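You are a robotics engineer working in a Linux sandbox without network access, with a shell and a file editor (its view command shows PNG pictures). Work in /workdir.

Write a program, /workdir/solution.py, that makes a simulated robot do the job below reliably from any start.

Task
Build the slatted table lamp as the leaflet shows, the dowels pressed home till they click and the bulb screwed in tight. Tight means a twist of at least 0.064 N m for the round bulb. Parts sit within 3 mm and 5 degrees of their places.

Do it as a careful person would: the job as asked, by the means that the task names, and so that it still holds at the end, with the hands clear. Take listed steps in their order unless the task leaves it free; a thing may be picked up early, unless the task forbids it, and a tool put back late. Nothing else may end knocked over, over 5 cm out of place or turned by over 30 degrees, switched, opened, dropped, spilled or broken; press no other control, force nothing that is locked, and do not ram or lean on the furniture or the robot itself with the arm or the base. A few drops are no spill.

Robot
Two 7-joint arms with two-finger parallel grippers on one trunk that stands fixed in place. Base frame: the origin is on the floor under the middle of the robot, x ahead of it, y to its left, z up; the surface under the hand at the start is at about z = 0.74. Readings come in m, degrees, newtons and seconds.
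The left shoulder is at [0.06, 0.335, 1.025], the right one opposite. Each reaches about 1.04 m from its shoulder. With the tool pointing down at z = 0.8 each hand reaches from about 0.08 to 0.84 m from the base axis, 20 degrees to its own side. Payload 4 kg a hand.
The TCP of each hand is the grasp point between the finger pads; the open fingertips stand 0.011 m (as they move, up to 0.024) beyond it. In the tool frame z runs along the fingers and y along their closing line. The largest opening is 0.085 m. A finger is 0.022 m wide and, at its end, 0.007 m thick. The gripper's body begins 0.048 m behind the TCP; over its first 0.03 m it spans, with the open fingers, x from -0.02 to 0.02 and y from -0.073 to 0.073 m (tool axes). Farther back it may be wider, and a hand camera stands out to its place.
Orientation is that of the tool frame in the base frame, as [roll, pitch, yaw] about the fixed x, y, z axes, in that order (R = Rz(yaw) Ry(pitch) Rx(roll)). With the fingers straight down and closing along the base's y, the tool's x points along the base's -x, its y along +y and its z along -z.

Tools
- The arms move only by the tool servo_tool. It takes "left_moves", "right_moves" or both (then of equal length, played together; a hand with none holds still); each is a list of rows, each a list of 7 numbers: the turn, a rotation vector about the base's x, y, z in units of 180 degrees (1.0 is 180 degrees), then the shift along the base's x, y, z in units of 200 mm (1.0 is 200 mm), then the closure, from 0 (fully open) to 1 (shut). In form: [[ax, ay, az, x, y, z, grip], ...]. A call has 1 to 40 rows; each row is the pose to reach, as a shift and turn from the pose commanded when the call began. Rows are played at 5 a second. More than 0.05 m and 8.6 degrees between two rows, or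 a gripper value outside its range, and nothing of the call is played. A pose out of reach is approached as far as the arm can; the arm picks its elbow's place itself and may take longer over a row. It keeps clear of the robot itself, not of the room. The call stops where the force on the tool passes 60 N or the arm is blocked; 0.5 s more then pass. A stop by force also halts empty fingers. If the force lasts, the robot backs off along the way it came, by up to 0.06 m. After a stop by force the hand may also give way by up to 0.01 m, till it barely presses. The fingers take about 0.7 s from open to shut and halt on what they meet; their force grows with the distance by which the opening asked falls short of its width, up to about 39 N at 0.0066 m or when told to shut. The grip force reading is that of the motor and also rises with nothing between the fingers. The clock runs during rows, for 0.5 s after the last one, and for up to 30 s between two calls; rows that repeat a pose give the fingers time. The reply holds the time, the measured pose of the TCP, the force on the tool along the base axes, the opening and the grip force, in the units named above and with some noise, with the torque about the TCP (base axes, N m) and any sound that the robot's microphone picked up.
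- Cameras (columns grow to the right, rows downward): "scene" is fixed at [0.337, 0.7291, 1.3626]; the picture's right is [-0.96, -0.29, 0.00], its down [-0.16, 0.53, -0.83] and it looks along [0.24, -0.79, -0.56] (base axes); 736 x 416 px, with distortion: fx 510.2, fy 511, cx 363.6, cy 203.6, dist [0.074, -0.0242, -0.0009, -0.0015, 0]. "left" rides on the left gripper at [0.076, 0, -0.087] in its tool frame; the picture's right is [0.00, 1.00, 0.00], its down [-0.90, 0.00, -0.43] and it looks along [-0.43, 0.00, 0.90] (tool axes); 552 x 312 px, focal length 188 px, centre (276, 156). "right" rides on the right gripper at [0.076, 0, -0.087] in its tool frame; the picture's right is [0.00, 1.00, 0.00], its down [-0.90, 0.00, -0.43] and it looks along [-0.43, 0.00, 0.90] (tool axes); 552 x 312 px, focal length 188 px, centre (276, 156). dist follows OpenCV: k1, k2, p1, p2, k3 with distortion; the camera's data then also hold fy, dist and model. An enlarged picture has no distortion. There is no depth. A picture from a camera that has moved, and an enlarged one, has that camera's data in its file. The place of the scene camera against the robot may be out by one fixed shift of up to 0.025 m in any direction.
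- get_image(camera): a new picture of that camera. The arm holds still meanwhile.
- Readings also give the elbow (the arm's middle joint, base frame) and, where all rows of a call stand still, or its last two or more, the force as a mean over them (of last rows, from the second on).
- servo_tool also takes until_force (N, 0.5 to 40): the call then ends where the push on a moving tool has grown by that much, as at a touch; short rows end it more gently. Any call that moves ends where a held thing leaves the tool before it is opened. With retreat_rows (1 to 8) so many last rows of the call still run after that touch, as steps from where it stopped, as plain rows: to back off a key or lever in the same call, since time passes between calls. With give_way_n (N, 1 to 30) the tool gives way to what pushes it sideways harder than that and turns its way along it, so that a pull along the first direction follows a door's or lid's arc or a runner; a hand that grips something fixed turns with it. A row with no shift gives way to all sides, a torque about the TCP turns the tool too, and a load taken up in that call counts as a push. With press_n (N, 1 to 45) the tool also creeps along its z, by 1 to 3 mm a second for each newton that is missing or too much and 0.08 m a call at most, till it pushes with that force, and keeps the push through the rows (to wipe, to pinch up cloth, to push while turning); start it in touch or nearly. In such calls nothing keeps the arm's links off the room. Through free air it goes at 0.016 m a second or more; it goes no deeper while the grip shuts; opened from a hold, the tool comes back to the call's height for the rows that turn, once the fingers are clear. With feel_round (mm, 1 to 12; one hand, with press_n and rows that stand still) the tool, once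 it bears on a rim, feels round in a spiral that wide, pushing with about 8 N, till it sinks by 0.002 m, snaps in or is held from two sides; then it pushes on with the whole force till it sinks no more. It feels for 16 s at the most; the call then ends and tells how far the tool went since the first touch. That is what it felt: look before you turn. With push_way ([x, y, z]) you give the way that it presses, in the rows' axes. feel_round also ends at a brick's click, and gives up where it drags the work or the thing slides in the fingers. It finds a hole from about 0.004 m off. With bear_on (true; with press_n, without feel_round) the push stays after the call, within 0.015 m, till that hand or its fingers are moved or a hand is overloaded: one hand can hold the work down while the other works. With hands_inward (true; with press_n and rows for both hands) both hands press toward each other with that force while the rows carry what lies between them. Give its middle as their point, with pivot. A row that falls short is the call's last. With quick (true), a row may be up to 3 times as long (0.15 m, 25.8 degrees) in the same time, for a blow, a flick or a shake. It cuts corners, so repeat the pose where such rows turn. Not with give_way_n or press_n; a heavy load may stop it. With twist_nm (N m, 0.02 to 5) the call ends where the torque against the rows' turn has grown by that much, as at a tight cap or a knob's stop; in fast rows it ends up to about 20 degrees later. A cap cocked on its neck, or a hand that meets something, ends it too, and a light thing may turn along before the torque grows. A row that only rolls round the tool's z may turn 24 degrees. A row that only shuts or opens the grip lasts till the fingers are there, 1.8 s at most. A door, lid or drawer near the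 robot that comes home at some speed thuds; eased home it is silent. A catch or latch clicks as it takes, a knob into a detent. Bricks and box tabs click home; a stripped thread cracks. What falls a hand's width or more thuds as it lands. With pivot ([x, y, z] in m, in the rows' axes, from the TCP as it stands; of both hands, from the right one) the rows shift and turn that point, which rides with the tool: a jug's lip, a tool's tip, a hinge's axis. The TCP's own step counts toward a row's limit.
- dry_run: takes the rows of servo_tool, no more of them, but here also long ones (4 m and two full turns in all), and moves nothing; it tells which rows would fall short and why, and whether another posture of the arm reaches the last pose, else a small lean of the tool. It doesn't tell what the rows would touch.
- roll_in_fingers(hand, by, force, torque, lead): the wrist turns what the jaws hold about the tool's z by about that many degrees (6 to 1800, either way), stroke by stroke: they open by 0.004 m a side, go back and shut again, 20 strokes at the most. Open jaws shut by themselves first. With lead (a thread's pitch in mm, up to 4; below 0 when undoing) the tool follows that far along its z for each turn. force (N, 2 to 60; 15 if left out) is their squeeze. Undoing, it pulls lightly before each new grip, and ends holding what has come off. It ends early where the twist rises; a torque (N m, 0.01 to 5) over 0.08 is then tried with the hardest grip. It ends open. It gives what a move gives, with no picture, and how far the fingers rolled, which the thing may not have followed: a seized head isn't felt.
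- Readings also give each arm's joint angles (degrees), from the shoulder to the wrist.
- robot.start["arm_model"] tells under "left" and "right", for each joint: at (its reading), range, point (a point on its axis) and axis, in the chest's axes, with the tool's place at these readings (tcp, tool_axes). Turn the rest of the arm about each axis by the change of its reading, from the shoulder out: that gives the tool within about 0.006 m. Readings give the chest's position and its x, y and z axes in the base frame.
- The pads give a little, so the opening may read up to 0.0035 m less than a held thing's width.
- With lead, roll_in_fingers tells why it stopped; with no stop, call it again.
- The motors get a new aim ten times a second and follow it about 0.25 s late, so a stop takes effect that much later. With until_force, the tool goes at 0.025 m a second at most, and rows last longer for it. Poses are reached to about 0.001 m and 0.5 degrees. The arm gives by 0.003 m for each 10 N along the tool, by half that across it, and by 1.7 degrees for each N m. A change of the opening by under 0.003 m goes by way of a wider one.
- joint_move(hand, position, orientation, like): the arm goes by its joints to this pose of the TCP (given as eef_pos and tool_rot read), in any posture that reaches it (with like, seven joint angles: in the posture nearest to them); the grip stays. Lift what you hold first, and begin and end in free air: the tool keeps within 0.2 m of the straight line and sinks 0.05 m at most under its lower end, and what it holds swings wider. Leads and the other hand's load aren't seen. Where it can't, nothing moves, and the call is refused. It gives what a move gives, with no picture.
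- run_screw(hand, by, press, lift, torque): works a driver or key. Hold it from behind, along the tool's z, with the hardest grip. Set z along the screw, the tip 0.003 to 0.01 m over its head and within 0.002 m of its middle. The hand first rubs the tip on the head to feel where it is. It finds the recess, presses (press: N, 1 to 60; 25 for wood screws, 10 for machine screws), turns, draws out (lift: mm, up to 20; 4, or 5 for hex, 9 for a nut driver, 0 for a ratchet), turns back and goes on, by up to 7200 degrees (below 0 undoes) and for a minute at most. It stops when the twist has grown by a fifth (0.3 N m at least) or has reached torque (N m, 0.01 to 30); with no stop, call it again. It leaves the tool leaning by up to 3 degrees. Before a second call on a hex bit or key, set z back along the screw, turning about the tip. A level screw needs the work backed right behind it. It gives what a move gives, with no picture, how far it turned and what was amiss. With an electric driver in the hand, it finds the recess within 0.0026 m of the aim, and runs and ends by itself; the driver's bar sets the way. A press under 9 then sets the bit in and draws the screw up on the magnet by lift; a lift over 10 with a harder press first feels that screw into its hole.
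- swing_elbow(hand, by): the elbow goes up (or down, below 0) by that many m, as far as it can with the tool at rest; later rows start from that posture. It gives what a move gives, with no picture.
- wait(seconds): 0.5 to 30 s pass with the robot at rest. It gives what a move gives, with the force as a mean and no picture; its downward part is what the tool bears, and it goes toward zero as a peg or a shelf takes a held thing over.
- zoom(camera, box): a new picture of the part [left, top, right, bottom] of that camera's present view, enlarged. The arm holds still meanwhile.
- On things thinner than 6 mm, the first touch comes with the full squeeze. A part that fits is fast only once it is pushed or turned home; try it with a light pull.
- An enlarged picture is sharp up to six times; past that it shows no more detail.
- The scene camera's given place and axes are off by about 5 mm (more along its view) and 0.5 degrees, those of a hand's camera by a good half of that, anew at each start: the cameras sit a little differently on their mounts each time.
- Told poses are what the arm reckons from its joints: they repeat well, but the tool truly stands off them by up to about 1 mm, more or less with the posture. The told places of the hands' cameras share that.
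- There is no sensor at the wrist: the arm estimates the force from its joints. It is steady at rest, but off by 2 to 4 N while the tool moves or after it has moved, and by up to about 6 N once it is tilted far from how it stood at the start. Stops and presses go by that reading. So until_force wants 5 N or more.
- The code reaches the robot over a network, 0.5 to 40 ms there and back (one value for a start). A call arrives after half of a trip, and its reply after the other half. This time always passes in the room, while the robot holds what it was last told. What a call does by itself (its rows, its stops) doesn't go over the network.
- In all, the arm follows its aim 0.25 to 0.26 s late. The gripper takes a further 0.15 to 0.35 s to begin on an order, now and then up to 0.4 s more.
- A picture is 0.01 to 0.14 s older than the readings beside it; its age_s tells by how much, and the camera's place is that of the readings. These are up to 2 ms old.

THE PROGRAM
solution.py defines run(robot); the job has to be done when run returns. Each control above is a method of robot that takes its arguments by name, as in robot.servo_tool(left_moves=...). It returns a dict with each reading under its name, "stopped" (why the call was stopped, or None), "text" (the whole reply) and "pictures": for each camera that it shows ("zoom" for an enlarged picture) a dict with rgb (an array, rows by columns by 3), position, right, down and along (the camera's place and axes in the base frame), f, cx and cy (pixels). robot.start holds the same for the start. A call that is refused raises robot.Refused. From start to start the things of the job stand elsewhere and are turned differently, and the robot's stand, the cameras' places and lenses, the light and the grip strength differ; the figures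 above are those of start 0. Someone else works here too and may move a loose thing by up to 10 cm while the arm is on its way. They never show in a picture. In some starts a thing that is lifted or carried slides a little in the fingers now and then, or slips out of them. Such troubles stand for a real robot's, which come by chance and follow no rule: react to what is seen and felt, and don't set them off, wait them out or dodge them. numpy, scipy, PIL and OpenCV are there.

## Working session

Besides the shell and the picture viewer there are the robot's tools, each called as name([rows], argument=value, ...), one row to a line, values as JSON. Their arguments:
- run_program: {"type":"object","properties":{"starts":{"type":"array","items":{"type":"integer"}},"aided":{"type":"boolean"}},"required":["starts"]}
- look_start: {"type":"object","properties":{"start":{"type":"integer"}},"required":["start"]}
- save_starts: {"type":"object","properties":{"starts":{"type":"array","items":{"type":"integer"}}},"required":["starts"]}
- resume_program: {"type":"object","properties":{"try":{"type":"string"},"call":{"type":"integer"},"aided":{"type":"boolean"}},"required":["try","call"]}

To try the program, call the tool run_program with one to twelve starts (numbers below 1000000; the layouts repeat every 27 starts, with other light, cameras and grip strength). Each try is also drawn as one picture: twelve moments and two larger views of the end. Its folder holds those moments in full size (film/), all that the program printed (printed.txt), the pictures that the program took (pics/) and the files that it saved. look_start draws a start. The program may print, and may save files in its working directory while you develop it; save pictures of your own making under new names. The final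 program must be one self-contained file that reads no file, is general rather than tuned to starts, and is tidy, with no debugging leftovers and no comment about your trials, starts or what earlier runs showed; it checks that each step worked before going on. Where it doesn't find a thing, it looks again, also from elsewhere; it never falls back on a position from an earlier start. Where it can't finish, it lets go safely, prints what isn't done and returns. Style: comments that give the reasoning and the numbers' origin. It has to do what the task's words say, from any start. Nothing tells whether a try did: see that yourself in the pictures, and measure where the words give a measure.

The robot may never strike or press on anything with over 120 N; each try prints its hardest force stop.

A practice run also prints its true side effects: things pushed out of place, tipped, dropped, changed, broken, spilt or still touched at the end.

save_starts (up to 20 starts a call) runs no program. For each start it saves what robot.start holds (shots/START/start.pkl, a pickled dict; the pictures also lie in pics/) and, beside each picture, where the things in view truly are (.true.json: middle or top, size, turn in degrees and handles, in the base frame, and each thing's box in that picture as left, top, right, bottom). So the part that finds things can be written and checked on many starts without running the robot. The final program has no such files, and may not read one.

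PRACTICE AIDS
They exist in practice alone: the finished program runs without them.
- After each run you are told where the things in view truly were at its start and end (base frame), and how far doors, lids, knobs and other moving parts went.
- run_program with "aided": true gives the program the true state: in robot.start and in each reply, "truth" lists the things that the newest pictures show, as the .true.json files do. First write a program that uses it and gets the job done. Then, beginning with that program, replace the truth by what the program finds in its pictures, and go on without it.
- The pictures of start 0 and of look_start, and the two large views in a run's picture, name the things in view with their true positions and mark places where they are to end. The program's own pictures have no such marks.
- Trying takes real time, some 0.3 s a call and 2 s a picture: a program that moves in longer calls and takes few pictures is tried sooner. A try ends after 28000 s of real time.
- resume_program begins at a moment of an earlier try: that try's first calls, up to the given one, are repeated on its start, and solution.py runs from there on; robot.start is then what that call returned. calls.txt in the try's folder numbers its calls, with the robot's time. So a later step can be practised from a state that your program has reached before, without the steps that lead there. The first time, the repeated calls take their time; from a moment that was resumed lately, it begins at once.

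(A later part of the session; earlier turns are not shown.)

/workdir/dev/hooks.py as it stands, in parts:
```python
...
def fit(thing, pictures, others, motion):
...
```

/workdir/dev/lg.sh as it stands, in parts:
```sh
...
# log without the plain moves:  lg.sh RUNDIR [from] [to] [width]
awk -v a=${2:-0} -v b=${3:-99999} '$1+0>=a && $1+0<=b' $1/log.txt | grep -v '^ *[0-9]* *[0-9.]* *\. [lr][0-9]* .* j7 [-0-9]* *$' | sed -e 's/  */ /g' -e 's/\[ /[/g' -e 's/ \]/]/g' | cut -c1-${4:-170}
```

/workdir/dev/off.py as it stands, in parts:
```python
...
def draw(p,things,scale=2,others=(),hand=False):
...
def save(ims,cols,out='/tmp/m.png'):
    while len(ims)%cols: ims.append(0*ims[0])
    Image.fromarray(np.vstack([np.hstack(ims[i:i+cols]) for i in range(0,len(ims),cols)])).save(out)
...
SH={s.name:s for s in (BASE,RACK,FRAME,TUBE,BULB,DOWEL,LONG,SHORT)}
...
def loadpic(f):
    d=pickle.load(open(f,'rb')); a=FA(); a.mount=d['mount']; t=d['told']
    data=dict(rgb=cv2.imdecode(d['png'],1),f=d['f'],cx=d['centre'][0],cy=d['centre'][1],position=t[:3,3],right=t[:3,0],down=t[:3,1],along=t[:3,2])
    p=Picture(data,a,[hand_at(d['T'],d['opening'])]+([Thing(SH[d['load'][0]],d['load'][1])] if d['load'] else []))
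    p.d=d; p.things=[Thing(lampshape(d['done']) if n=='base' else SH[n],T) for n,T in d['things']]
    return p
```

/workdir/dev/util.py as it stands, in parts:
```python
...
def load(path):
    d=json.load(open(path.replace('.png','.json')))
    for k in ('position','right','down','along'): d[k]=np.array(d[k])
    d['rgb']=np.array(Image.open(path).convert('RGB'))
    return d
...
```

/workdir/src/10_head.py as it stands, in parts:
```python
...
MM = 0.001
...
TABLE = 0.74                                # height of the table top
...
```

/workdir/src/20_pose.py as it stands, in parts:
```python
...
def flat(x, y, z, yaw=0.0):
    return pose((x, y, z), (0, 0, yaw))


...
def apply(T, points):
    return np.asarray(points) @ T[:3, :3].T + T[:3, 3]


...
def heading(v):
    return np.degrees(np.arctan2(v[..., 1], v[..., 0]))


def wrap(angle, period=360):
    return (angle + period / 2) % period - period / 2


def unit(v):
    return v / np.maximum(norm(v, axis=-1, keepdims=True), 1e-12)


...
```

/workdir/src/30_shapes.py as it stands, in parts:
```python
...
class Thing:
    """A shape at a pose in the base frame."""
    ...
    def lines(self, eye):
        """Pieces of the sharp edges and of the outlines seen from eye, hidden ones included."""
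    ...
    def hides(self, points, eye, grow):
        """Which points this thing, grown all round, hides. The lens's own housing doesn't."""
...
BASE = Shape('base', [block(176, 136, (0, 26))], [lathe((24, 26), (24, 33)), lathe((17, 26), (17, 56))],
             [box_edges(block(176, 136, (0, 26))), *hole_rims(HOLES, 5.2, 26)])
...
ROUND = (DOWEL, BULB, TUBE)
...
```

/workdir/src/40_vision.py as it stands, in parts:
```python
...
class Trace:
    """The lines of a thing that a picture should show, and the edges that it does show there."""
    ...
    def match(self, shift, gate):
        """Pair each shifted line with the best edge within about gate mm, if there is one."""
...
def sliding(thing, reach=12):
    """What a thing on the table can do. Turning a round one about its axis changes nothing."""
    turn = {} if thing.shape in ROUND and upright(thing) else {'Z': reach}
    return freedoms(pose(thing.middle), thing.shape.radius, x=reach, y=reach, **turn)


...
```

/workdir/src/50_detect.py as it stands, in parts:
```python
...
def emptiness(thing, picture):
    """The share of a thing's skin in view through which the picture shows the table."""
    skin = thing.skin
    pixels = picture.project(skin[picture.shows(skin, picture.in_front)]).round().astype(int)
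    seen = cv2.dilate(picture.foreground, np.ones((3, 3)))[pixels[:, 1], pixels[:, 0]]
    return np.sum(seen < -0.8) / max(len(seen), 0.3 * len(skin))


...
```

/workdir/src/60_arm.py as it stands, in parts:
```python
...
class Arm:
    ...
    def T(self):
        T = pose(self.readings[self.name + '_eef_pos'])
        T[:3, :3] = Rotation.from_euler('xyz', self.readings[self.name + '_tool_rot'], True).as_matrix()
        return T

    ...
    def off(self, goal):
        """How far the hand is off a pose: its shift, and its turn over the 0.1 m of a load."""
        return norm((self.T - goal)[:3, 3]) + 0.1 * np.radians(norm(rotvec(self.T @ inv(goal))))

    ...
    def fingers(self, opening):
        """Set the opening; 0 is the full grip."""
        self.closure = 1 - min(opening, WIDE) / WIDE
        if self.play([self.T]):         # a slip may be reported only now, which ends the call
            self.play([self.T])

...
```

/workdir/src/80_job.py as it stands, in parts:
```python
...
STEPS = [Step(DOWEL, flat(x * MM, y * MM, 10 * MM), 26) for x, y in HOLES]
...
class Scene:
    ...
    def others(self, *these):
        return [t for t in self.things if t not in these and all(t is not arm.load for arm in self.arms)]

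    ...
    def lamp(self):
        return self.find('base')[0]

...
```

```bash
cd /workdir && python3 -c "
import pickle
for s in range(14):
    d=pickle.load(open(f'shots/{s}/start.pkl','rb'))
    print(s,d['left_joint angles'],d['left_elbow'],d['left_tool_rot'][2],'|',d['right_joint angles'],d['right_elbow'],d['right_tool_rot'][2])
d=pickle.load(open(f'shots/5/start.pkl','rb'))
for j in d['arm_model']['left']['joints'] if 'joints' in d['arm_model']['left'] else d['arm_model']['left'].items(): print(j)
print(d['chest position'],d['chest axes'])
"; for s in 2 3 6 9; do echo == $s; grep '  off ' runs/011_start$s/log.txt | sed -e 's/  */ /g' | awk '{print}' | head -8; done
```

```text
0 [-2.6, 12.3, -29.6, 89.0, 6.1, 80.4, 152.6] [0.1462, 0.34, 1.4372] 179.9 | [-33.3, 35.7, -71.5, 91.9, 34.5, 77.8, 137.4] [0.2561, -0.47, 1.37] 180.0
1 [27.2, 27.5, 46.2, 89.3, -20.5, 72.0, -157.8] [0.2401, 0.246, 1.396] 180.0 | [-13.1, 31.8, -50.2, 82.0, 24.5, 77.5, 141.9] [0.27, -0.387, 1.3849] 180.0
2 [-46.1, 32.4, -79.5, 93.6, 32.2, 81.2, 142.9] [0.205, 0.4959, 1.3831] -179.9 | [1.3, 20.8, -37.4, 84.5, 12.7, 78.9, 140.5] [0.206, -0.333, 1.419] 179.9
3 [45.3, 23.7, 69.5, 89.6, -22.3, 82.1, -154.3] [0.1901, 0.213, 1.408] 179.9 | [-6.3, 33.2, -43.9, 81.0, 23.1, 74.9, 141.2] [0.2838, -0.3619, 1.3789] 180.0
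4 [-33.1, 19.7, -54.8, 83.6, 16.1, 84.8, 158.5] [0.17, 0.4112, 1.423] -180.0 | [-3.8, 30.6, -40.5, 75.4, 19.6, 80.9, 144.3] [0.269, -0.351, 1.3888] 179.9
5 [140.5, -45.1, 83.6, 86.6, 45.2, 96.9, 127.3] [0.2939, 0.5079, 1.3262] -179.9 | [-18.7, 33.2, -57.3, 84.3, 28.2, 77.9, 139.7] [0.271, -0.41, 1.3799] 180.0
6 [9.3, 19.2, -26.4, 82.7, 8.6, 80.1, 144.1] [0.1949, 0.3138, 1.4229] 179.9 | [-42.5, 33.5, -83.5, 84.7, 33.3, 90.8, 140.8] [0.22, -0.492, 1.3791] 179.9
7 [-36.5, 31.5, -70.6, 91.0, 30.2, 79.1, 142.9] [0.227, 0.465, 1.387] 179.8 | [-28.3, 34.0, -65.5, 89.8, 31.5, 76.7, 139.1] [0.259, -0.447, 1.377] -180.0
8 [-8.7, 25.1, -35.2, 84.4, 14.6, 75.1, 152.3] [0.2319, 0.363, 1.4081] -180.0 | [-14.3, 15.6, -47.5, 85.8, 11.4, 83.7, 146.5] [0.163, -0.3639, 1.431] 179.9
9 [19.3, 35.0, 52.5, 77.5, -27.6, 80.6, -147.6] [0.294, 0.2559, 1.367] 180.0 | [18.6, 23.0, -21.0, 76.1, 8.1, 82.4, 140.7] [0.2149, -0.2839, 1.4131] 179.9
10 [-29.6, 38.1, -73.7, 87.6, 36.7, 81.9, 134.0] [0.2769, 0.4639, 1.3599] 180.0 | [14.5, 21.6, -24.1, 78.4, 8.7, 81.8, 141.6] [0.2088, -0.2981, 1.4172] 180.0
11 [-23.4, 23.8, 21.5, 79.6, -8.7, 78.2, -135.0] [0.2159, 0.4041, 1.4089] -180.0 | [-36.4, 38.2, -80.0, 89.5, 37.8, 84.2, 134.6] [0.2588, -0.4901, 1.359] 179.9
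12 [-10.3, 24.2, -32.7, 90.8, 13.7, 69.0, 155.1] [0.225, 0.366, 1.4102] 179.9 | [7.5, 19.7, -30.7, 76.8, 9.9, 86.2, 142.5] [0.1983, -0.3181, 1.4221] 179.9
13 [-51.6, 34.6, -91.9, 87.1, 34.7, 93.5, 141.6] [0.1961, 0.5199, 1.3751] -179.9 | [19.8, 27.3, -22.1, 82.9, 10.5, 71.9, 137.0] [0.241, -0.2709, 1.3999] 180.0
('at', [140.47, -45.07, 83.57, 86.58, 45.19, 96.93, 127.33])
('range', [[-175.0, 175.0], [-126.0, 126.0], [-175.0, 175.0], [2.0, 145.0], [-175.0, 175.0], [-117.0, 117.0], [-175.0, 175.0]])
('point', [[0.06, 0.33, -0.1284], [0.0634, 0.3259, 0.0], [0.1824, 0.4157, 0.1486], [0.2933, 0.5083, 0.3016], [0.4151, 0.3416, 0.3314], [0.4789, 0.258, 0.3443], [0.4789, 0.2579, 0.1768]])
('axis', [[0.0, 0.0, -1.0], [0.6365, -0.7712, 0.0], [0.546, 0.4506, 0.7062], [0.6126, 0.3603, -0.7035], [0.6031, -0.7884, 0.1213], [0.7942, 0.6077, 0.001], [0.0012, 0.0002, -1.0]])
('slides', [False, False, False, False, False, False, False])
('tcp', [0.4791, 0.258, 0.0348])
('tool_axes', [[-1.0, -0.0016, -0.0012], [-0.0016, 1.0, 0.0002], [0.0012, 0.0002, -1.0]])
[0.0001, -0.0001, 1.0249] [[1.0, -0.0004, 0.0], [0.0004, 1.0, 0.0], [0.0, 0.0, 1.0]]
== 2
 60 145.3 off [ 0.5 -0.5 2. ] [-0.2 -0.1 0.1]
 61 148.0 off [ 0.1 -0.2 7.3] [-0. -0.1 0. ]
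 62 149.1 off [-0.4 0.4 -7.3] [-0. -0.1 0.1]
 63 150.7 off [-0.1 0.8 -2. ] [ 0.4 0.1 -0.6]
 93 200.8 off [ 0.6 -1.5 8.3] [-0. -0.2 -0.1]
 94 201.9 off [-0.2 1.2 -8.2] [0.2 0.2 0.1]
 126 254.7 off [ 0.7 -1.2 8.6] [-0.2 -0.2 0. ]
 127 255.8 off [-0.8 1. -8.6] [ 0.1 0.1 -0. ]
== 3
 145 294.6 off [ 0.2 -0.2 7.1] [-0. -0. -0.]
 146 295.8 off [-0.6 0.6 -7.1] [0.1 0.1 0. ]
 172 341.4 off [ 0.6 -0.9 6.7] [-0. -0.1 0. ]
 173 342.5 off [-0.5 0.7 -6.7] [0.2 0.1 0. ]
 198 385.5 off [0.1 0.3 2.3] [-0. -0.3 -0. ]
 199 388.2 off [ 1.2 -0.8 6.9] [-0.1 -0.1 0. ]
 200 389.4 off [-1.1 0.6 -6.9] [ 0.1 0.1 -0. ]
 201 391.1 off [-0.7 0.1 -2. ] [-0.3 0.4 0. ]
== 6
 110 242.9 off [0.1 0.4 2.9] [-0.5 -0.2 -0. ]
 111 245.6 off [ 1. -1.6 7.6] [-0.3 -0.1 -0. ]
 112 246.7 off [-1. 1.3 -7.6] [ 0.1 -0. 0. ]
 113 248.3 off [-0.7 0.5 -2.1] [0.4 0.2 0.1]
 144 298.9 off [ 0.6 -1.9 6.9] [-0.2 -0.3 -0.2]
 145 300.1 off [-0.4 1.6 -6.9] [0.2 0.1 0.1]
 146 302.0 off [-0.3 0.7 -2.1] [0.4 0.2 0. ]
 177 352.0 off [ 1.4 -1.2 7.7] [-0.3 -0.1 0.1]
== 9
 110 236.8 off [-0.4 -1.3 5.6] [ 0.1 -0. -0. ]
 111 237.9 off [ 0.3 1.6 -5.5] [0.2 0. 0.1]
 127 258.2 off [-0. 0.5 1.7] [-0.3 0.2 0.3]
 128 261.0 off [ 0.6 -0.7 6.2] [-0. -0.1 0. ]
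 129 262.1 off [-0.3 0.6 -6.2] [ 0. 0.1 -0. ]
 157 308.1 off [0.3 0.4 4.3] [-0. 0.2 0.1]
 158 309.2 off [-0.6 -0.2 -4.5] [-0. -0.1 0. ]
 175 333.6 off [ 0.4 -0.3 6. ] [-0.1 -0.1 -0. ]
```

View /workdir/runs/011_start5/film.png

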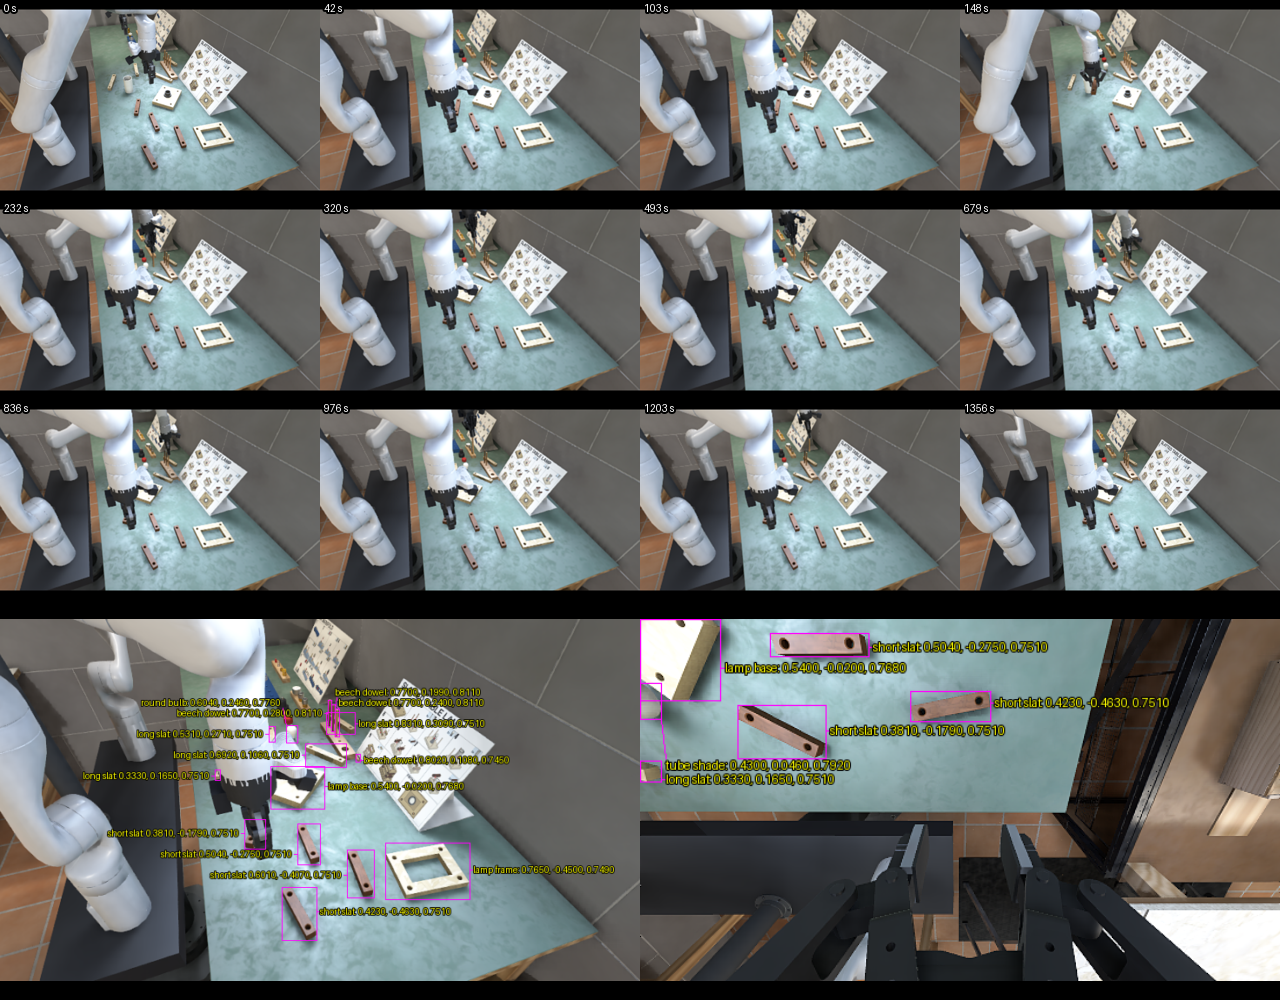

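```bash
cd /workdir && python3 - <<'E'
import re,glob,numpy as np
for f in sorted(glob.glob('runs/011_start*/log.txt')):
    if 'start5' in f: continue
    L=open(f).read().splitlines()
    for i,l in enumerate(L):
        m=re.search(r'  off \[([^\]]*)\] \[([^\]]*)\]',l)
        if m:
            v=np.array(m[1].split(),float); r=np.array(m[2].split(),float)
            if np.linalg.norm(v)>11 or np.linalg.norm(r)>1.5: print(f[9:16],re.sub(' +',' ',L[i-1])[:110],v,r)
E
grep -h '!!' runs/011_start*/log.txt | sed -e 's/^ *[0-9]* *[0-9.]* *//' | sort | uniq -c | sort -rn; n=$(grep -m1 'hand met something' runs/011_start9/log.txt | awk '{print $1}'); awk -v a=$n '$1+0>=a-10 && $1+0<=a+12' runs/011_start9/log.txt | sed -e 's/  */ /g' | cut -c1-170
```

```text
     19 !! Trouble the bulb does not enter
     14 !! Trouble the short slat does not enter
     14 !! Trouble the dowel does not enter
      5 !! Unfinished no base was found
      4 !! Trouble the bulb is not seen in the hand as it was gripped
      3 !! Trouble the dowel lies otherwise than planned for
      3 !! Trouble the bulb did not come down to the table
      2 !! Trouble the short slat slipped out of the fingers
      2 !! Trouble the base is not seen in the hand as it was gripped
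      1 !! Unfinished no bulb was found
      1 !! Trouble the tube shade is not where it was
      1 !! Trouble the tube shade is not seen in the hand as it was gripped
      1 !! Trouble the hand met something on its way to the long slat
      1 !! Trouble the dowel slipped out of the fingers
      1 !! Trouble the dowel did not come down to the table
      1 !! Trouble something has been moved
 433 848.9 FIT measure_lamp base share 0.57 n 303 moved [-0.1 -0.5 0. ] [ 0. 0. -0.2] err [ 0.9 -0.4 -0. ] yaw -0.1 tilt 0.0/0
 433 848.9 > lose base[560. -20. 810.]
 433 848.9 > seek base
 434 853.9 . r22 [ 360.9 -480. 1049.7] [-180. -0. -0.] F [-0.2 0. -0.8] w30.8 j7 28 
 435 858.8 . l22 [ 523.4 -20. 1011.3] [-180. -0. 0.] F [ 0.8 2.6 -0.4] w31.3 j7 -36 
 436 858.8 DISC 2 wanted 1 pics 1.1s: base[559 -20 810]
 437 862.1 . l8 [621.4 -37.1 939.3] [-180. -0. 0.] F [0.2 0.1 3. ] w31.3 j7 -33 
 438 862.1 FIT measure_lamp base share 0.76 n 246 moved [-0.3 0.1 0. ] [0. 0. 0.2] err [0.2 0.2 0. ] yaw -0.1 tilt 0.0/0
 438 862.1 FIT inspect short slat share 0.99 n 77 moved [ 0.3 -0.8 -1.5] [-0.3 0.2 0.1] err [-0.7 -0.5 -1.5] yaw -0.0 tilt 0.4/0
 438 862.1 < inspect -0.0015 cpu 1.3
 438 862.1 ===== STEP 10 long slat
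 438 862.1 > bring long slat
 438 862.1 > pick left long slat at [549.3 272. 751. ] grip [42. 0. 28.2] lean 0/0 yaw 56/-15 spare 14
 439 866.1 . l16 [572.4 307. 924.8] [-180. 0. 56.] F [ 2.2 -2.1 1.9] w31.3 j7 -51 
 441 867.8 . l3 [572.4 307. 924.7] [-180. 0. 56.] F [ 1.8 -2. 1.2] w38.1 j7 -51 
 442 867.8 FIT measure long slat share 0.97 n 119 moved [-0.7 -1. 0. ] [0. 0. 0.2] err [-0.4 -1. 0. ] yaw -0.5 tilt 0.0/0
 442 867.8 FIT measure long slat share 0.60 n 122 moved [-1.5 -0.5 0. ] [0. 0. 0.1] err [-1.2 -0.5 1. ] yaw -0.5 tilt 90.0/0
 443 871.7 . l24u6 [572.3 306.7 855.5] [180. 0. 56.] F [1.1 1.6 2.2] w38.1 j7 -50 STOP row 16
 443 871.7 !! Trouble the hand met something on its way to the long slat
 443 871.7 > recover
 444 873.0 . l4 [572.5 306.4 875.1] [180. -0. 56.] F [0. 1.4 2. ] w38.1 j7 -50 
 445 874.5 . l5 [572.6 306.5 923.8] [180. -0. 56.] F [0.3 1.3 1.7] w38.1 j7 -51 
 445 874.5 > bring long slat
 445 874.5 > pick left long slat at [548.6 271. 751. ] grip [42. 0. 28.2] lean 0/0 yaw 57/-15 spare 14
 447 875.9 . l3 [572.6 306.5 923.6] [180. -0. 56.] F [0.1 0.9 2. ] w38.1 j7 -51 
 448 875.9 FIT measure long slat share 0.97 n 119 moved [-0. 0.3 0. ] [ 0. 0. -0.] err [-0.5 -0.7 0. ] yaw -0.5 tilt 0.0/0
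 448 875.9 FIT measure long slat share 0.61 n 123 moved [-0.9 0.9 0. ] [ 0. 0. -0.1] err [-1.3 -0.2 1. ] yaw -0.5 tilt 90.0/0
 449 881.3 . l24u6 [571.7 306.1 818.2] [180. 0. 56.] F [0. 1.3 3.2] w38.1 j7 -49 
 450 881.3 FIT measure long slat share 0.87 n 117 moved [0.6 0.8 0. ] [ 0. 0. -0.] err [0.1 0. 0. ] yaw -0.5 tilt 0.0/0
 450 881.3 FIT measure long slat share 0.55 n 106 moved [1.1 3.1 0. ] [ 0. 0. -0.] err [0.6 2.4 1. ] yaw -0.5 tilt 90.0/0
 451 884.6 . l13u6 [571.7 306.8 768.1] [180. -0. 56.] F [1.4 0.4 3. ] w38.1 j7 -48 
 452 885.7 . l3 [572.4 307.6 768.3] [180. -0. 56.] F [2.1 0.3 2.1] w38.1 j7 -48 
 453 886.8 . l3 [572.6 306.3 768.2] [180. 0. 56.] F [0.6 1.6 2.3] w38.1 j7 -48 
 454 888.0 . l3 [572.5 307.8 768.2] [180. 0. 56.] F [ 1.4 -0.2 3.3] w38.1 j7 -48 
 455 889.7 . l3 [572.4 307.8 768.2] [-180. -0. 56.] F [ 1. -0.3 2.7] w24.0 j7 -48 
```

```bash
cd /workdir && grep -n -E '!!|thud|STEP|seek|> lose' runs/011_start3/log.txt | sed -e 's/  */ /g' | cut -c1-140 | grep -v 'lose' | head -50
```

```text
91: 99 217.0 ===== STEP 0 dowel
109: 115 241.0 !! Trouble the dowel slipped out of the fingers
164: 151 301.9 ===== STEP 1 dowel
205: 178 348.3 ===== STEP 2 dowel
248: 205 395.7 ===== STEP 3 dowel
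293: 235 445.9 ===== STEP 4 bulb
353: 282 514.3 !! Trouble the bulb does not enter
364: 291 531.3 !! Trouble the bulb did not come down to the table
375: 297 539.9 > seek bulb
465: 363 630.1 !! Trouble the bulb does not enter
550: 433 730.0 !! Trouble the bulb does not enter
560: 441 746.0 !! Trouble the bulb did not come down to the table
571: 447 754.7 > seek bulb
644: 505 834.4 !! Trouble the bulb does not enter
677: 531 880.4 !! Trouble the bulb is not seen in the hand as it was gripped
711: 558 928.8 !! Trouble the bulb is not seen in the hand as it was gripped
742: 582 973.6 !! Trouble the bulb is not seen in the hand as it was gripped
838: 655 1078.0 !! Trouble the bulb does not enter
846: 661 1091.7 !! Trouble the bulb did not come down to the table
857: 667 1100.4 > seek bulb
932: 719 1260.7 ===== STEP 5 tube shade
941: 725 1268.0 !! Trouble the tube shade is not where it was
950: 729 1273.1 > seek tube shade
990: 760 1327.2 ===== STEP 6 long slat
1043: 797 1397.1 ===== STEP 7 long slat
1080: 824 1441.0 . l3 [476.8 -4.2 872.4] [-180. -4. -120.] F [ 0.2 0.9 -0.6] w31.2 j7 77 heard: thud
1088: 827 1444.1 ===== STEP 8 short slat
1107: 840 1472.3 !! Trouble the short slat slipped out of the fingers
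1155: 872 1529.1 > seek base
1184: 913 1606.2 !! Unfinished no base was found
```

```bash
cd /workdir && awk '$1+0>=816 && $1+0<=875' runs/011_start3/log.txt | grep -v -E '^ *[0-9]* *[0-9.]* *\. [lr]3 .* j7 [-0-9]* *$' | sed -e 's/  */ /g' | cut -c1-160; ls runs/011_start3/f08[3-7]*
```

```text
 816 1428.8 . l3u6 [477.3 -4.2 916.5] [ 180. -2. -120.] F [-0.9 0.6 -1.7] w24.0 j7 76 
 817 1428.8 FIT measure_load long slat share 0.74 n 53 moved [0.1 0.2 1.8] [ 2. -1.1 0.1] err [ 0.4 -0.1 -0.1] yaw 0.1 tilt 2.1/0
 817 1428.8 FIT measure_lamp base share 0.92 n 187 moved [ 0.1 -0.3 0. ] [ 0. 0. -0.1] err [ 1.5 -1.4 -0. ] yaw 0.0 tilt 0.0/0
 818 1430.3 . l4 [476.8 -4.9 915.2] [ 180. -4. -120.] F [ 0.9 1.6 -2.1] w24.0 j7 77 
 822 1436.0 . l9u12 [476.7 -4.1 902.9] [-180. -4. -120.] F [-0.7 0. 1.6] w24.0 j7 77 
 823 1439.3 . l27u12 [475.8 -4.6 872.1] [ 180. -4. -120.] F [-2.4 0.9 -0.5] w24.0 j7 77 STOP row 14
 823 1439.3 > release
 824 1441.0 . l3 [476.8 -4.2 872.4] [-180. -4. -120.] F [ 0.2 0.9 -0.6] w31.2 j7 77 heard: thud
 825 1442.6 . l5 [478.4 -1.3 922.5] [-180. -4. -120.] F [-1.2 1.8 -1. ] w31.2 j7 78 
 825 1442.6 > lose long slat[501. 42. 852.]
 825 1442.6 > inspect long slat
 826 1444.1 . l5 [502.8 42.4 940.2] [-180. 0. -120.] F [-0.1 0. -2. ] w31.2 j7 80 
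 827 1444.1 FIT measure_lamp base share 0.66 n 175 moved [-0.6 0.5 0. ] [ 0. 0. -0.] err [ 0.9 -0.9 -0. ] yaw -0.0 tilt 0.0/0
 827 1444.1 FIT inspect long slat share 0.74 n 77 moved [-0.5 0.1 -1.8] [ 0.3 -0.2 0.1] err [ 0.5 -0.2 -1.8] yaw 0.0 tilt 0.4/0
 827 1444.1 < inspect -0.0018 cpu 0.1
 827 1444.1 ===== STEP 8 short slat
 827 1444.1 > bring short slat
 827 1444.1 > pick right short slat at [ 481.7 -141.3 751. ] grip [ 0. -0. 28.2] lean 0/0 yaw -12/-30 spare 14
 828 1450.5 . l28 [ 360.1 479.8 1049.8] [180. -0. -0.] F [-0.5 0.6 -2.1] w31.2 j7 29 
 829 1454.5 . r17 [ 481.3 -141.2 918. ] [-180. 0. -12.] F [ 0.3 -0.1 0.6] w62.7 j7 -44 
 832 1456.3 FIT measure short slat share 0.95 n 93 moved [-1.5 -0.3 0. ] [0. 0. 0.1] err [0.3 0.4 0. ] yaw 0.8 tilt 0.0/0
 832 1456.3 FIT measure short slat share 0.52 n 89 moved [-0.3 0.5 0. ] [0. 0. 0.] err [1.5 1.1 1. ] yaw 0.7 tilt 90.0/0
 833 1461.3 . r22u6 [ 480.8 -141.8 818.7] [-180. 0. -12.] F [-0.1 2. -1.2] w38.1 j7 -48 
 836 1463.6 FIT measure short slat share 0.98 n 99 moved [-0. 0.1 0. ] [ 0. 0. -0.] err [0.2 0.5 0. ] yaw 0.8 tilt 0.0/0
 836 1463.6 FIT measure short slat share 0.55 n 83 moved [0.2 0.9 0. ] [ 0. 0. -0.2] err [0.4 1.2 1. ] yaw 0.6 tilt 90.0/0
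 837 1466.9 . r13u6 [ 480.2 -141.6 767.7] [-180. 0. -12.] F [ 1.8 -1.6 -0.8] w38.1 j7 -49 
 839 1470.2 . r5 [ 480.2 -141.5 797.9] [-180. 0. -12.] F [-1.3 -0.5 -2.4] w24.0 j7 -48 
 839 1470.2 > insert short slat [-65. 0. 48.]y90 0.0600
 840 1472.3 . r8 [ 480.3 -142.1 929.4] [-180. 0. -12.] F [ 0.9 0.6 -1.4] w0.0 j7 -45 STOP stopped in row 8 (right hand): the held thing left the tool; the comma
 840 1472.3 TEXT ["right joints allow a turn about the tool's z of: [200.0, -270.0]", 'stopped in row 8 (right hand): the held thing left the tool; the commande
 840 1472.3 !! Trouble the short slat slipped out of the fingers
 840 1472.3 > recover
 841 1474.1 > lose short slat[ 480. -142. 912.]
 842 1475.4 . r4 [ 480.5 -142.1 949.5] [-180. 0. -12.] F [ 0.1 -0.8 -2.2] w30.7 j7 -44 
 842 1475.4 > inspect short slat
 843 1477.3 . r7 [507.9 -35.5 939.8] [-180. 0. -12.] F [ 0.3 -4. -1.9] w30.7 j7 -53 
 844 1477.3 FIT measure_lamp base share 0.74 n 269 moved [-1. 1.3 0. ] [0. 0. 0.1] err [-0.1 0.4 -0. ] yaw 0.1 tilt 0.0/0
 844 1477.3 FIT inspect short slat share 0.21 n 75 moved [-0.4 -0.4 16.1] [ 0.1 -0.1 -0.4] err [ 29.1 114.7 64.1] yaw -18.3 tilt 0.1/0
 844 1477.3 > bring short slat
 844 1477.3 > pick left short slat at [746.4 92.7 751. ] grip [-2.2 0. 29.7] lean 10/10 yaw 20/-30 spare 14
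 845 1482.3 . r21 [ 360.2 -480.4 1049.9] [180. -1. 0.] F [ 1.3 0.7 -1.2] w30.7 j7 27 
 846 1487.5 . l23 [727.7 86. 926. ] [180. -10. 20.] F [-0.6 2.3 -0.8] w31.2 j7 -40 
 847 1487.5 DISC 1 wanted 1 pics 0.4s:
 849 1489.5 FIT measure short slat share 0.97 n 92 moved [-1.6 -1.2 0. ] [0. 0. 0.1] err [ 0.8 -1.5 0. ] yaw 0.2 tilt 0.0/0
 849 1489.5 FIT measure short slat share 0.47 n 92 moved [-0.9 0.1 0. ] [0. 0. 0.1] err [ 1.5 -0.2 1. ] yaw 0.2 tilt 90.0/0
 850 1494.9 . l24u6 [734.4 87.7 818.5] [-180. -10. 20.] F [-0.1 1.3 1.7] w38.1 j7 -41 
 851 1494.9 FIT measure short slat share 0.98 n 90 moved [0.2 0.1 0. ] [0. 0. 0.] err [ 1. -1.5 0. ] yaw 0.2 tilt 0.0/0
 851 1494.9 FIT measure short slat share 0.47 n 76 moved [-0.4 0.7 0. ] [ 0. 0. -0.] err [ 0.4 -0.8 1. ] yaw 0.2 tilt 90.0/0
 852 1498.0 . l12u6 [743.3 90.7 770.5] [-180. -10. 20.] F [0. 0.9 0.8] w38.1 j7 -40 
 857 1504.5 . l5 [743.1 90.7 799.8] [180. -10. 20.] F [-1.3 1.3 -0.3] w24.0 j7 -40 
 857 1504.5 > insert short slat [-65. 0. 48.]y-90 0.0600
 858 1506.6 . l8 [743.1 90.9 929.9] [180. -10. 20.] F [-1.1 1.2 -0.3] w24.0 j7 -40 
 859 1508.3 . l6 [660.2 90.9 929.9] [180. -10. 20.] F [ 0. 1. -0.3] w24.0 j7 -42 
 860 1511.9 . l15 [505.5 -34.4 929.6] [180. -10. -30.] F [-0.4 1.6 -0.6] w24.0 j7 -14 
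 861 1511.9 FIT measure_load short slat share 1.00 n 67 moved [-0. -0.8 -1.2] [0.3 0.6 0.5] err [ 0.4 -2.3 -0.2] yaw 0.6 tilt 0.6/0
 861 1511.9 FIT measure_lamp base share 0.76 n 144 moved [ 1.3 -2.8 0. ] [0. 0. 0.4] err [ 1.2 -2.4 -0. ] yaw 0.5 tilt 0.0/0
 862 1513.5 . l5u6 [507. -35.9 916.8] [-180. -11. -30.] F [-0.8 0.4 1.6] w24.0 j7 -14 
 863 1513.5 FIT measure_load short slat share 1.00 n 65 moved [-0.3 0.2 -0.6] [-0.1 -0.1 -0. ] err [-0.2 -1.7 -1.6] yaw 0.6 tilt 0.3/1
 863 1513.5 FIT measure_lamp base share 0.78 n 134 moved [ 0.2 -0. 0. ] [ 0. 0. -0.1] err [ 1.4 -2.5 -0. ] yaw 0.4 tilt 0.0/0
 866 1518.5 . l10u12 [507.6 -37. 902.8] [-180. -10. -30.] F [-0.4 2.5 0.4] w24.0 j7 -14 
 867 1522.8 . l19u12 [507.5 -36.7 852.9] [-180. -10. -30.] F [0.3 1.2 1.2] w24.0 j7 -15 
 867 1522.8 > release
 869 1526.1 . l5 [499.2 -32.5 902.5] [-180. -10. -30.] F [ 1. 0.2 -1.3] w30.7 j7 -14 
 869 1526.1 > lose short slat[509. -39. 833.]
 869 1526.1 > inspect short slat
 870 1527.4 . l4 [499.3 -31.5 925.4] [-180. -10. -30.] F [ 1.7 1.8 -1.3] w30.7 j7 -14 
 871 1529.1 . l6 [509.4 -38.9 940.5] [180. 0. -30.] F [-0.5 1.2 0. ] w30.7 j7 -12 
 872 1529.1 FIT measure_lamp base share 0.56 n 269 moved [-1.3 1.1 0. ] [ 0. 0. -0.3] err [ 0.1 -1.4 -0. ] yaw 0.1 tilt 0.0/0
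 872 1529.1 > lose base[541. 19. 810.]
 872 1529.1 > seek base
 873 1531.6 . l9 [ 509.1 18.7 1012.6] [180. -0. -0.] F [-0.4 0. -0.5] w30.7 j7 -34 
 874 1531.6 DISC 3 wanted 1 pics 1.3s: short slat[ 481 -150 751] short slat[509 -50 752]
 875 1536.2 . l14 [ 520. -6.6 1012.6] [-180. 0. 50.] F [-1.5 -0.3 -0.7] w30.7 j7 -81 
runs/011_start3/f0832_measure_short.jpg
runs/011_start3/f0836_measure_short.jpg
runs/011_start3/f0844_inspect_short.jpg
runs/011_start3/f0844_measure_lamp_base.jpg
runs/011_start3/f0849_measure_short.jpg
runs/011_start3/f0851_measure_short.jpg
runs/011_start3/f0861_measure_lamp_base.jpg
runs/011_start3/f0861_measure_load_short.jpg
runs/011_start3/f0863_measure_lamp_base.jpg
runs/011_start3/f0863_measure_load_short.jpg
runs/011_start3/f0872_measure_lamp_base.jpg
```

```bash
cd /workdir && cat > /tmp/l.py <<'E'
exec(open('/workdir/dev/off.py').read())
import re
TN={'base':'lamp base','bulb':'round bulb','frame':'lamp frame','dowel':'beech dowel'}
np.set_printoptions(precision=1)
out=[]
for run in sorted(glob.glob('/workdir/runs/011_start*'))+sorted(glob.glob('/workdir/runs/010_start*')):
    if run.endswith('1_start5'): continue
    L=open(run+'/log.txt').read().splitlines()
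    picks=[int(l.split()[0]) for l in L if '> pick' in l]
    last=None
    for f in sorted(glob.glob(run+'/p[0-9]*.pkl')):
        d=pickle.load(open(f,'rb')); n=int(f[-8:-4])
        if not d['load'] or not d['truth']: continue
        k=max(p for p in picks if p<n)
        if k!=last: g0=inv(d['T'])@d['load'][1]; last=k; first=True
        else: first=False
        sh=SH[d['load'][0]]; th=Thing(sh,d['T']@g0)
        ts=[t for t in d['truth'] if t['name']==TN.get(sh.name,sh.name)]
        if not ts: continue
        mid=apply(th.T,(0,0,0.028)) if sh is BASE else th.middle
        t=min(ts,key=lambda t:norm(t['centre']-mid))
        e=d['T'][:3,:3].T@(t['centre']-mid)*1000
        tilt=np.degrees(np.arccos(min(1,abs(th.T[2,2]))))
        out.append((run[-11:],n,k,first,sh.name,e,tilt,t['tilt'],wrap(t['yaw']-heading(th.T[:3,0]),180) if sh not in ROUND else 0,g0,f))
pickle.dump(out,open('/tmp/loads.pkl','wb'))
for nm in SH:
    a=[o for o in out if o[4]==nm and o[3]]
    if a:
        E=np.array([o[5] for o in a]); print(nm,len(a),'mean',E.mean(0),'sd',E.std(0),'tilt err',np.percentile([abs(o[6]-o[7]) for o in a],[50,90,100]))
        for o in a:
            if norm(o[5])>2.8 or abs(o[6]-o[7])>2 or abs(o[8])>1.5: print('   ',o[0],o[1],o[5],'tilt %.1f/%s yaw %.1f'%o[6:9])
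E
python3 /tmp/l.py
```

```text
base 16 mean [ 0.2 -0.1  0.6] sd [0.7 0.5 1.4] tilt err [0.2 0.8 0.9]
    /011_start0 81 [ 0.9  0.4 -0.6] tilt 0.2/0 yaw 2.3
    011_start10 100 [0.1 0.5 1. ] tilt 0.0/0 yaw -1.9
    /011_start8 94 [1.7 0.3 2.3] tilt 0.1/1 yaw 4.0
    /010_start0 62 [0.6 0.5 1.4] tilt 0.2/0 yaw 2.0
    /010_start0 118 [1.  0.3 1. ] tilt 0.2/0 yaw 2.4
    010_start10 67 [ 0.  -0.4  4.8] tilt 0.1/0 yaw -2.3
tube shade 10 mean [ 0.  -0.1  0.2] sd [0.8 0.3 0.5] tilt err [0.3 0.5 0.7]
bulb 37 mean [0.1 0.1 0. ] sd [0.7 0.4 1.4] tilt err [0.2 0.8 0.9]
    /011_start2 472 [-0.3  0.4 -4. ] tilt 0.2/1 yaw 0.0
    /011_start3 314 [-0.5 -0.6 -5.9] tilt 0.1/0 yaw 0.0
dowel 73 mean [ 0.2  0.  -0.1] sd [0.8 0.5 1.7] tilt err [ 0.2  0.5 12.2]
    /010_start6 330 [  2.9   0.8 -14.1] tilt 89.8/102 yaw 0.0
long slat 35 mean [-0.1 -0.   0.2] sd [0.8 0.6 0.8] tilt err [0.2 0.7 3. ]
    011_start10 372 [0.4 0.3 3.8] tilt 0.0/3 yaw -0.1
short slat 32 mean [0.5 0.  0. ] sd [0.8 0.4 0.5] tilt err [0.2 0.8 0.9]
```

```bash
cd /workdir
cat > /tmp/t1.py <<'E'
exec(open('/workdir/dev/off.py').read())
rng=np.random.default_rng(0)
def outline(tr,thing):
    eye=tr.picture.T[:3,3]; ray=unit(tr.points-eye); side=1.5*MM*unit(np.cross(ray,tr.lines[:,1]-tr.lines[:,0]))
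    return ~np.all([thing.hides(eye+3*(tr.points+s*side-eye),eye,0) for s in (-1,1)],0)
def meas(th,p,others):
    tr=Trace(th,p,others)
    if len(tr.lines)<4: return [0]*7
    o=outline(tr,th); r=[]
    for g in (0.8,1.5):
        tr.match(np.eye(4),g); r+=[tr.found.mean(),tr.found[o].mean() if o.any() else 0]
    return r+[emptiness(th,p),o.sum(),len(o)]
R=[]
for run in sorted(glob.glob('/workdir/runs/011_start*')):
    if run.endswith('start5'): continue
    cnt={}
    for f in sorted(glob.glob(run+'/p[0-9]*.pkl')):
        d=pickle.load(open(f,'rb'))
        if d['who'] not in('sight','inspect') : continue
        key=(d['done'],d['who']); cnt[key]=cnt.get(key,0)+1
        if cnt[key]>1 or (d['done']<6 and rng.random()<0.7): continue
        p=loadpic(f); lamp=[t for t in p.things if t.name=='base'][0]; others=[t for t in p.things if t is not lamp]
        if d['who']=='inspect': st=STEPS[d['done']]; others.append(Thing(st.shape,lamp.T@st.place))
        sh,s,n=fit(lamp,[p],others,sliding(lamp)); true=Thing(lamp.shape,sh@lamp.T)
        R.append([1,d['done'],s]+meas(true,p,others))
        for k in range(1):
            a=rng.choice([0,90,180,270,rng.uniform(0,360)]); r=rng.uniform(0.02,0.07)
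            M=lamp.T@flat(r*np.cos(np.radians(a)),r*np.sin(np.radians(a)),0,rng.normal()*3)@inv(lamp.T)
            g=Thing(lamp.shape,M@lamp.T); oo=others if d['who']=='sight' else others[:-1]+[Thing(st.shape,g.T@st.place)]
            sh,s,n=fit(g,[p],oo,sliding(g)); g.T=sh@g.T
            if norm(g.middle-true.middle)>0.005: R.append([0,d['done'],s]+meas(g,p,oo)+[])
R=np.array(R); np.save('/tmp/R.npy',R); np.set_printoptions(precision=2)
for lo,hi in((0,5),(6,7),(8,14)):
    for c,nm in enumerate('share all.8 out.8 all1.5 out1.5 empt nout n'.split()):
        m=(R[:,1]>=lo)&(R[:,1]<=hi)
        print(lo,nm,'true',np.percentile(R[m&(R[:,0]==1),c+2],[0,5,50,100]),'false',np.percentile(R[m&(R[:,0]==0),c+2],[0,5,50,95,100]))
E
time python3 /tmp/t1.py
```

```text
0 share true [0.52 0.79 0.94 0.99] false [0.07 0.17 0.28 0.44 0.49]
0 all.8 true [0.51 0.79 0.94 0.99] false [0.07 0.15 0.29 0.43 0.5 ]
0 out.8 true [0.44 0.76 0.99 1.  ] false [0.04 0.21 0.42 0.65 0.76]
0 all1.5 true [0.63 0.87 0.97 1.  ] false [0.07 0.17 0.31 0.45 0.5 ]
0 out1.5 true [0.56 0.81 1.   1.  ] false [0.04 0.24 0.43 0.65 0.76]
0 empt true [0.   0.   0.   0.01] false [0.02 0.05 0.17 0.41 0.58]
0 nout true [ 86.  86. 119. 159.] false [ 58.   68.6  94.  140.5 164. ]
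0 n true [119.  138.6 198.  243. ] false [108.  121.6 178.  225.  236. ]
6 share true [0.65 0.68 0.91 0.99] false [0.12 0.14 0.34 0.76 0.84]
6 all.8 true [0.65 0.67 0.91 0.99] false [0.03 0.12 0.32 0.7  0.81]
6 out.8 true [0.62 0.82 0.97 1.  ] false [0.   0.06 0.35 0.76 0.83]
6 all1.5 true [0.71 0.82 0.93 1.  ] false [0.04 0.12 0.35 0.7  0.81]
6 out1.5 true [0.62 0.91 0.99 1.  ] false [0.   0.06 0.38 0.77 0.83]
6 empt true [0.   0.   0.   0.01] false [0.02 0.05 0.21 0.57 0.6 ]
6 nout true [ 66.   70.5  94.  120. ] false [ 32.    44.25  79.5  129.75 143.  ]
6 n true [100.  101.  143.5 195. ] false [ 32.   59.5 122.  204.5 221. ]
8 share true [0.55 0.57 0.72 0.91] false [0.1  0.12 0.3  0.53 0.58]
8 all.8 true [0.55 0.57 0.71 0.91] false [0.1  0.11 0.28 0.5  0.57]
8 out.8 true [0.42 0.49 0.78 0.99] false [0.02 0.06 0.29 0.71 0.75]
8 all1.5 true [0.65 0.71 0.85 0.94] false [0.12 0.14 0.33 0.53 0.59]
8 out1.5 true [0.58 0.66 0.96 1.  ] false [0.04 0.12 0.39 0.74 0.76]
8 empt true [0.   0.   0.   0.01] false [0.05 0.06 0.18 0.45 0.51]
8 nout true [ 61.  76. 127. 181.] false [ 42.    47.05 102.   157.8  204.  ]
8 n true [143.  215.1 266.  423. ] false [ 74.   136.1  261.5  412.25 441.  ]
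real	0m50.583s
user	1m10.319s
sys	0m0.378s
```

```bash
cd /workdir && sed -n '1,45p' runs/011_start11/log.txt | grep -v '\. [lr]' | cut -c1-150; ls runs/011_start11/p00[0-3]*; cat > /tmp/t2.py <<'E'
exec(open('/workdir/dev/off.py').read())
ims=[]
for run,nums in (('011_start11',None),('011_start8',None)):
    L=open(f'/workdir/runs/{run}/log.txt').read().splitlines()
    n=[int(l.split()[0]) for l in L if 'CAL' in l][0 if run.endswith('11') else 1]
    fs=[f for f in sorted(glob.glob(f'/workdir/runs/{run}/p[0-9]*.pkl')) if int(f[-8:-4])<=n][-4:]
    nxt=pickle.load(open(f'/workdir/runs/{run}/state0.pkl','rb'))
    for f in fs:
        p=loadpic(f); p.arm.mount=nxt['mounts'][int(p.d['arm']=='right')]
        t=[t for t in p.d['truth'] if t['name']=='lamp base'][0]
        ims.append(draw(p,[Thing(BASE,flat(*t['centre'][:2],TABLE,t['yaw']))],1))
print([i.shape for i in ims])
save([cv2.resize(i,(460,260)) for i in ims],4)
E
python3 /tmp/t2.py
```

```text
   0    0.0  > survey
  10   27.6   DISC 1 wanted 1 pics 0.4s:
  10   27.6   DISC 1 wanted 1 pics 0.5s:
  10   27.6   DISC 1 wanted 1 pics 0.6s:
  10   27.6   DISC 1 wanted 1 pics 0.3s:
  12   31.7   DISC 1 wanted 1 pics 0.4s:
  14   35.1   DISC 1 wanted 1 pics 0.5s:
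  16   38.9   DISC 1 wanted 1 pics 0.5s:
  18   42.3   DISC 1 wanted 1 pics 0.6s:
  20   46.5   DISC 1 wanted 1 pics 0.4s:
  22   49.8   DISC 1 wanted 1 pics 0.4s:
  24   53.7   DISC 1 wanted 1 pics 0.6s:
  26   57.2   DISC 1 wanted 1 pics 0.6s: base[ 510 -184  768]
  34   78.9   CAL left share 0.64 [-0.2 -5.5  4.3] [-0.25, -0.24, -0.06] err [ 0.4 -0.2  0. ] yaw 0.1 tilt 0.0/0
  44  101.4   DISC 1 wanted 1 pics 0.4s: base[ 515 -180  768]
  52  121.3   CAL right share 0.90 [ 0.5 -0.4 -0. ] [-0.06, -0.38, -0.05] err [0.9 0.2 0. ] yaw -0.4 tilt 0.0/0
  52  121.3   DISC 17 wanted 8 pics 6.1s: base[ 514 -176  768] frame[ 736 -438  749] tube shade[ 711 -124  792] long slat[718 138 751] long slat[451 -
runs/011_start11/p0004.pkl
runs/011_start11/p0006.pkl
runs/011_start11/p0008.pkl
runs/011_start11/p0010.pkl
runs/011_start11/p0012.pkl
runs/011_start11/p0014.pkl
runs/011_start11/p0016.pkl
runs/011_start11/p0018.pkl
runs/011_start11/p0020.pkl
runs/011_start11/p0022.pkl
runs/011_start11/p0024.pkl
runs/011_start11/p0026.pkl
runs/011_start11/p0028.pkl
runs/011_start11/p0030.pkl
runs/011_start11/p0032.pkl
runs/011_start11/p0034.pkl
runs/011_start11/p0038.pkl
[(312, 552, 3), (312, 552, 3), (312, 552, 3), (312, 552, 3), (312, 552, 3), (312, 552, 3), (312, 552, 3), (312, 552, 3)]
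```

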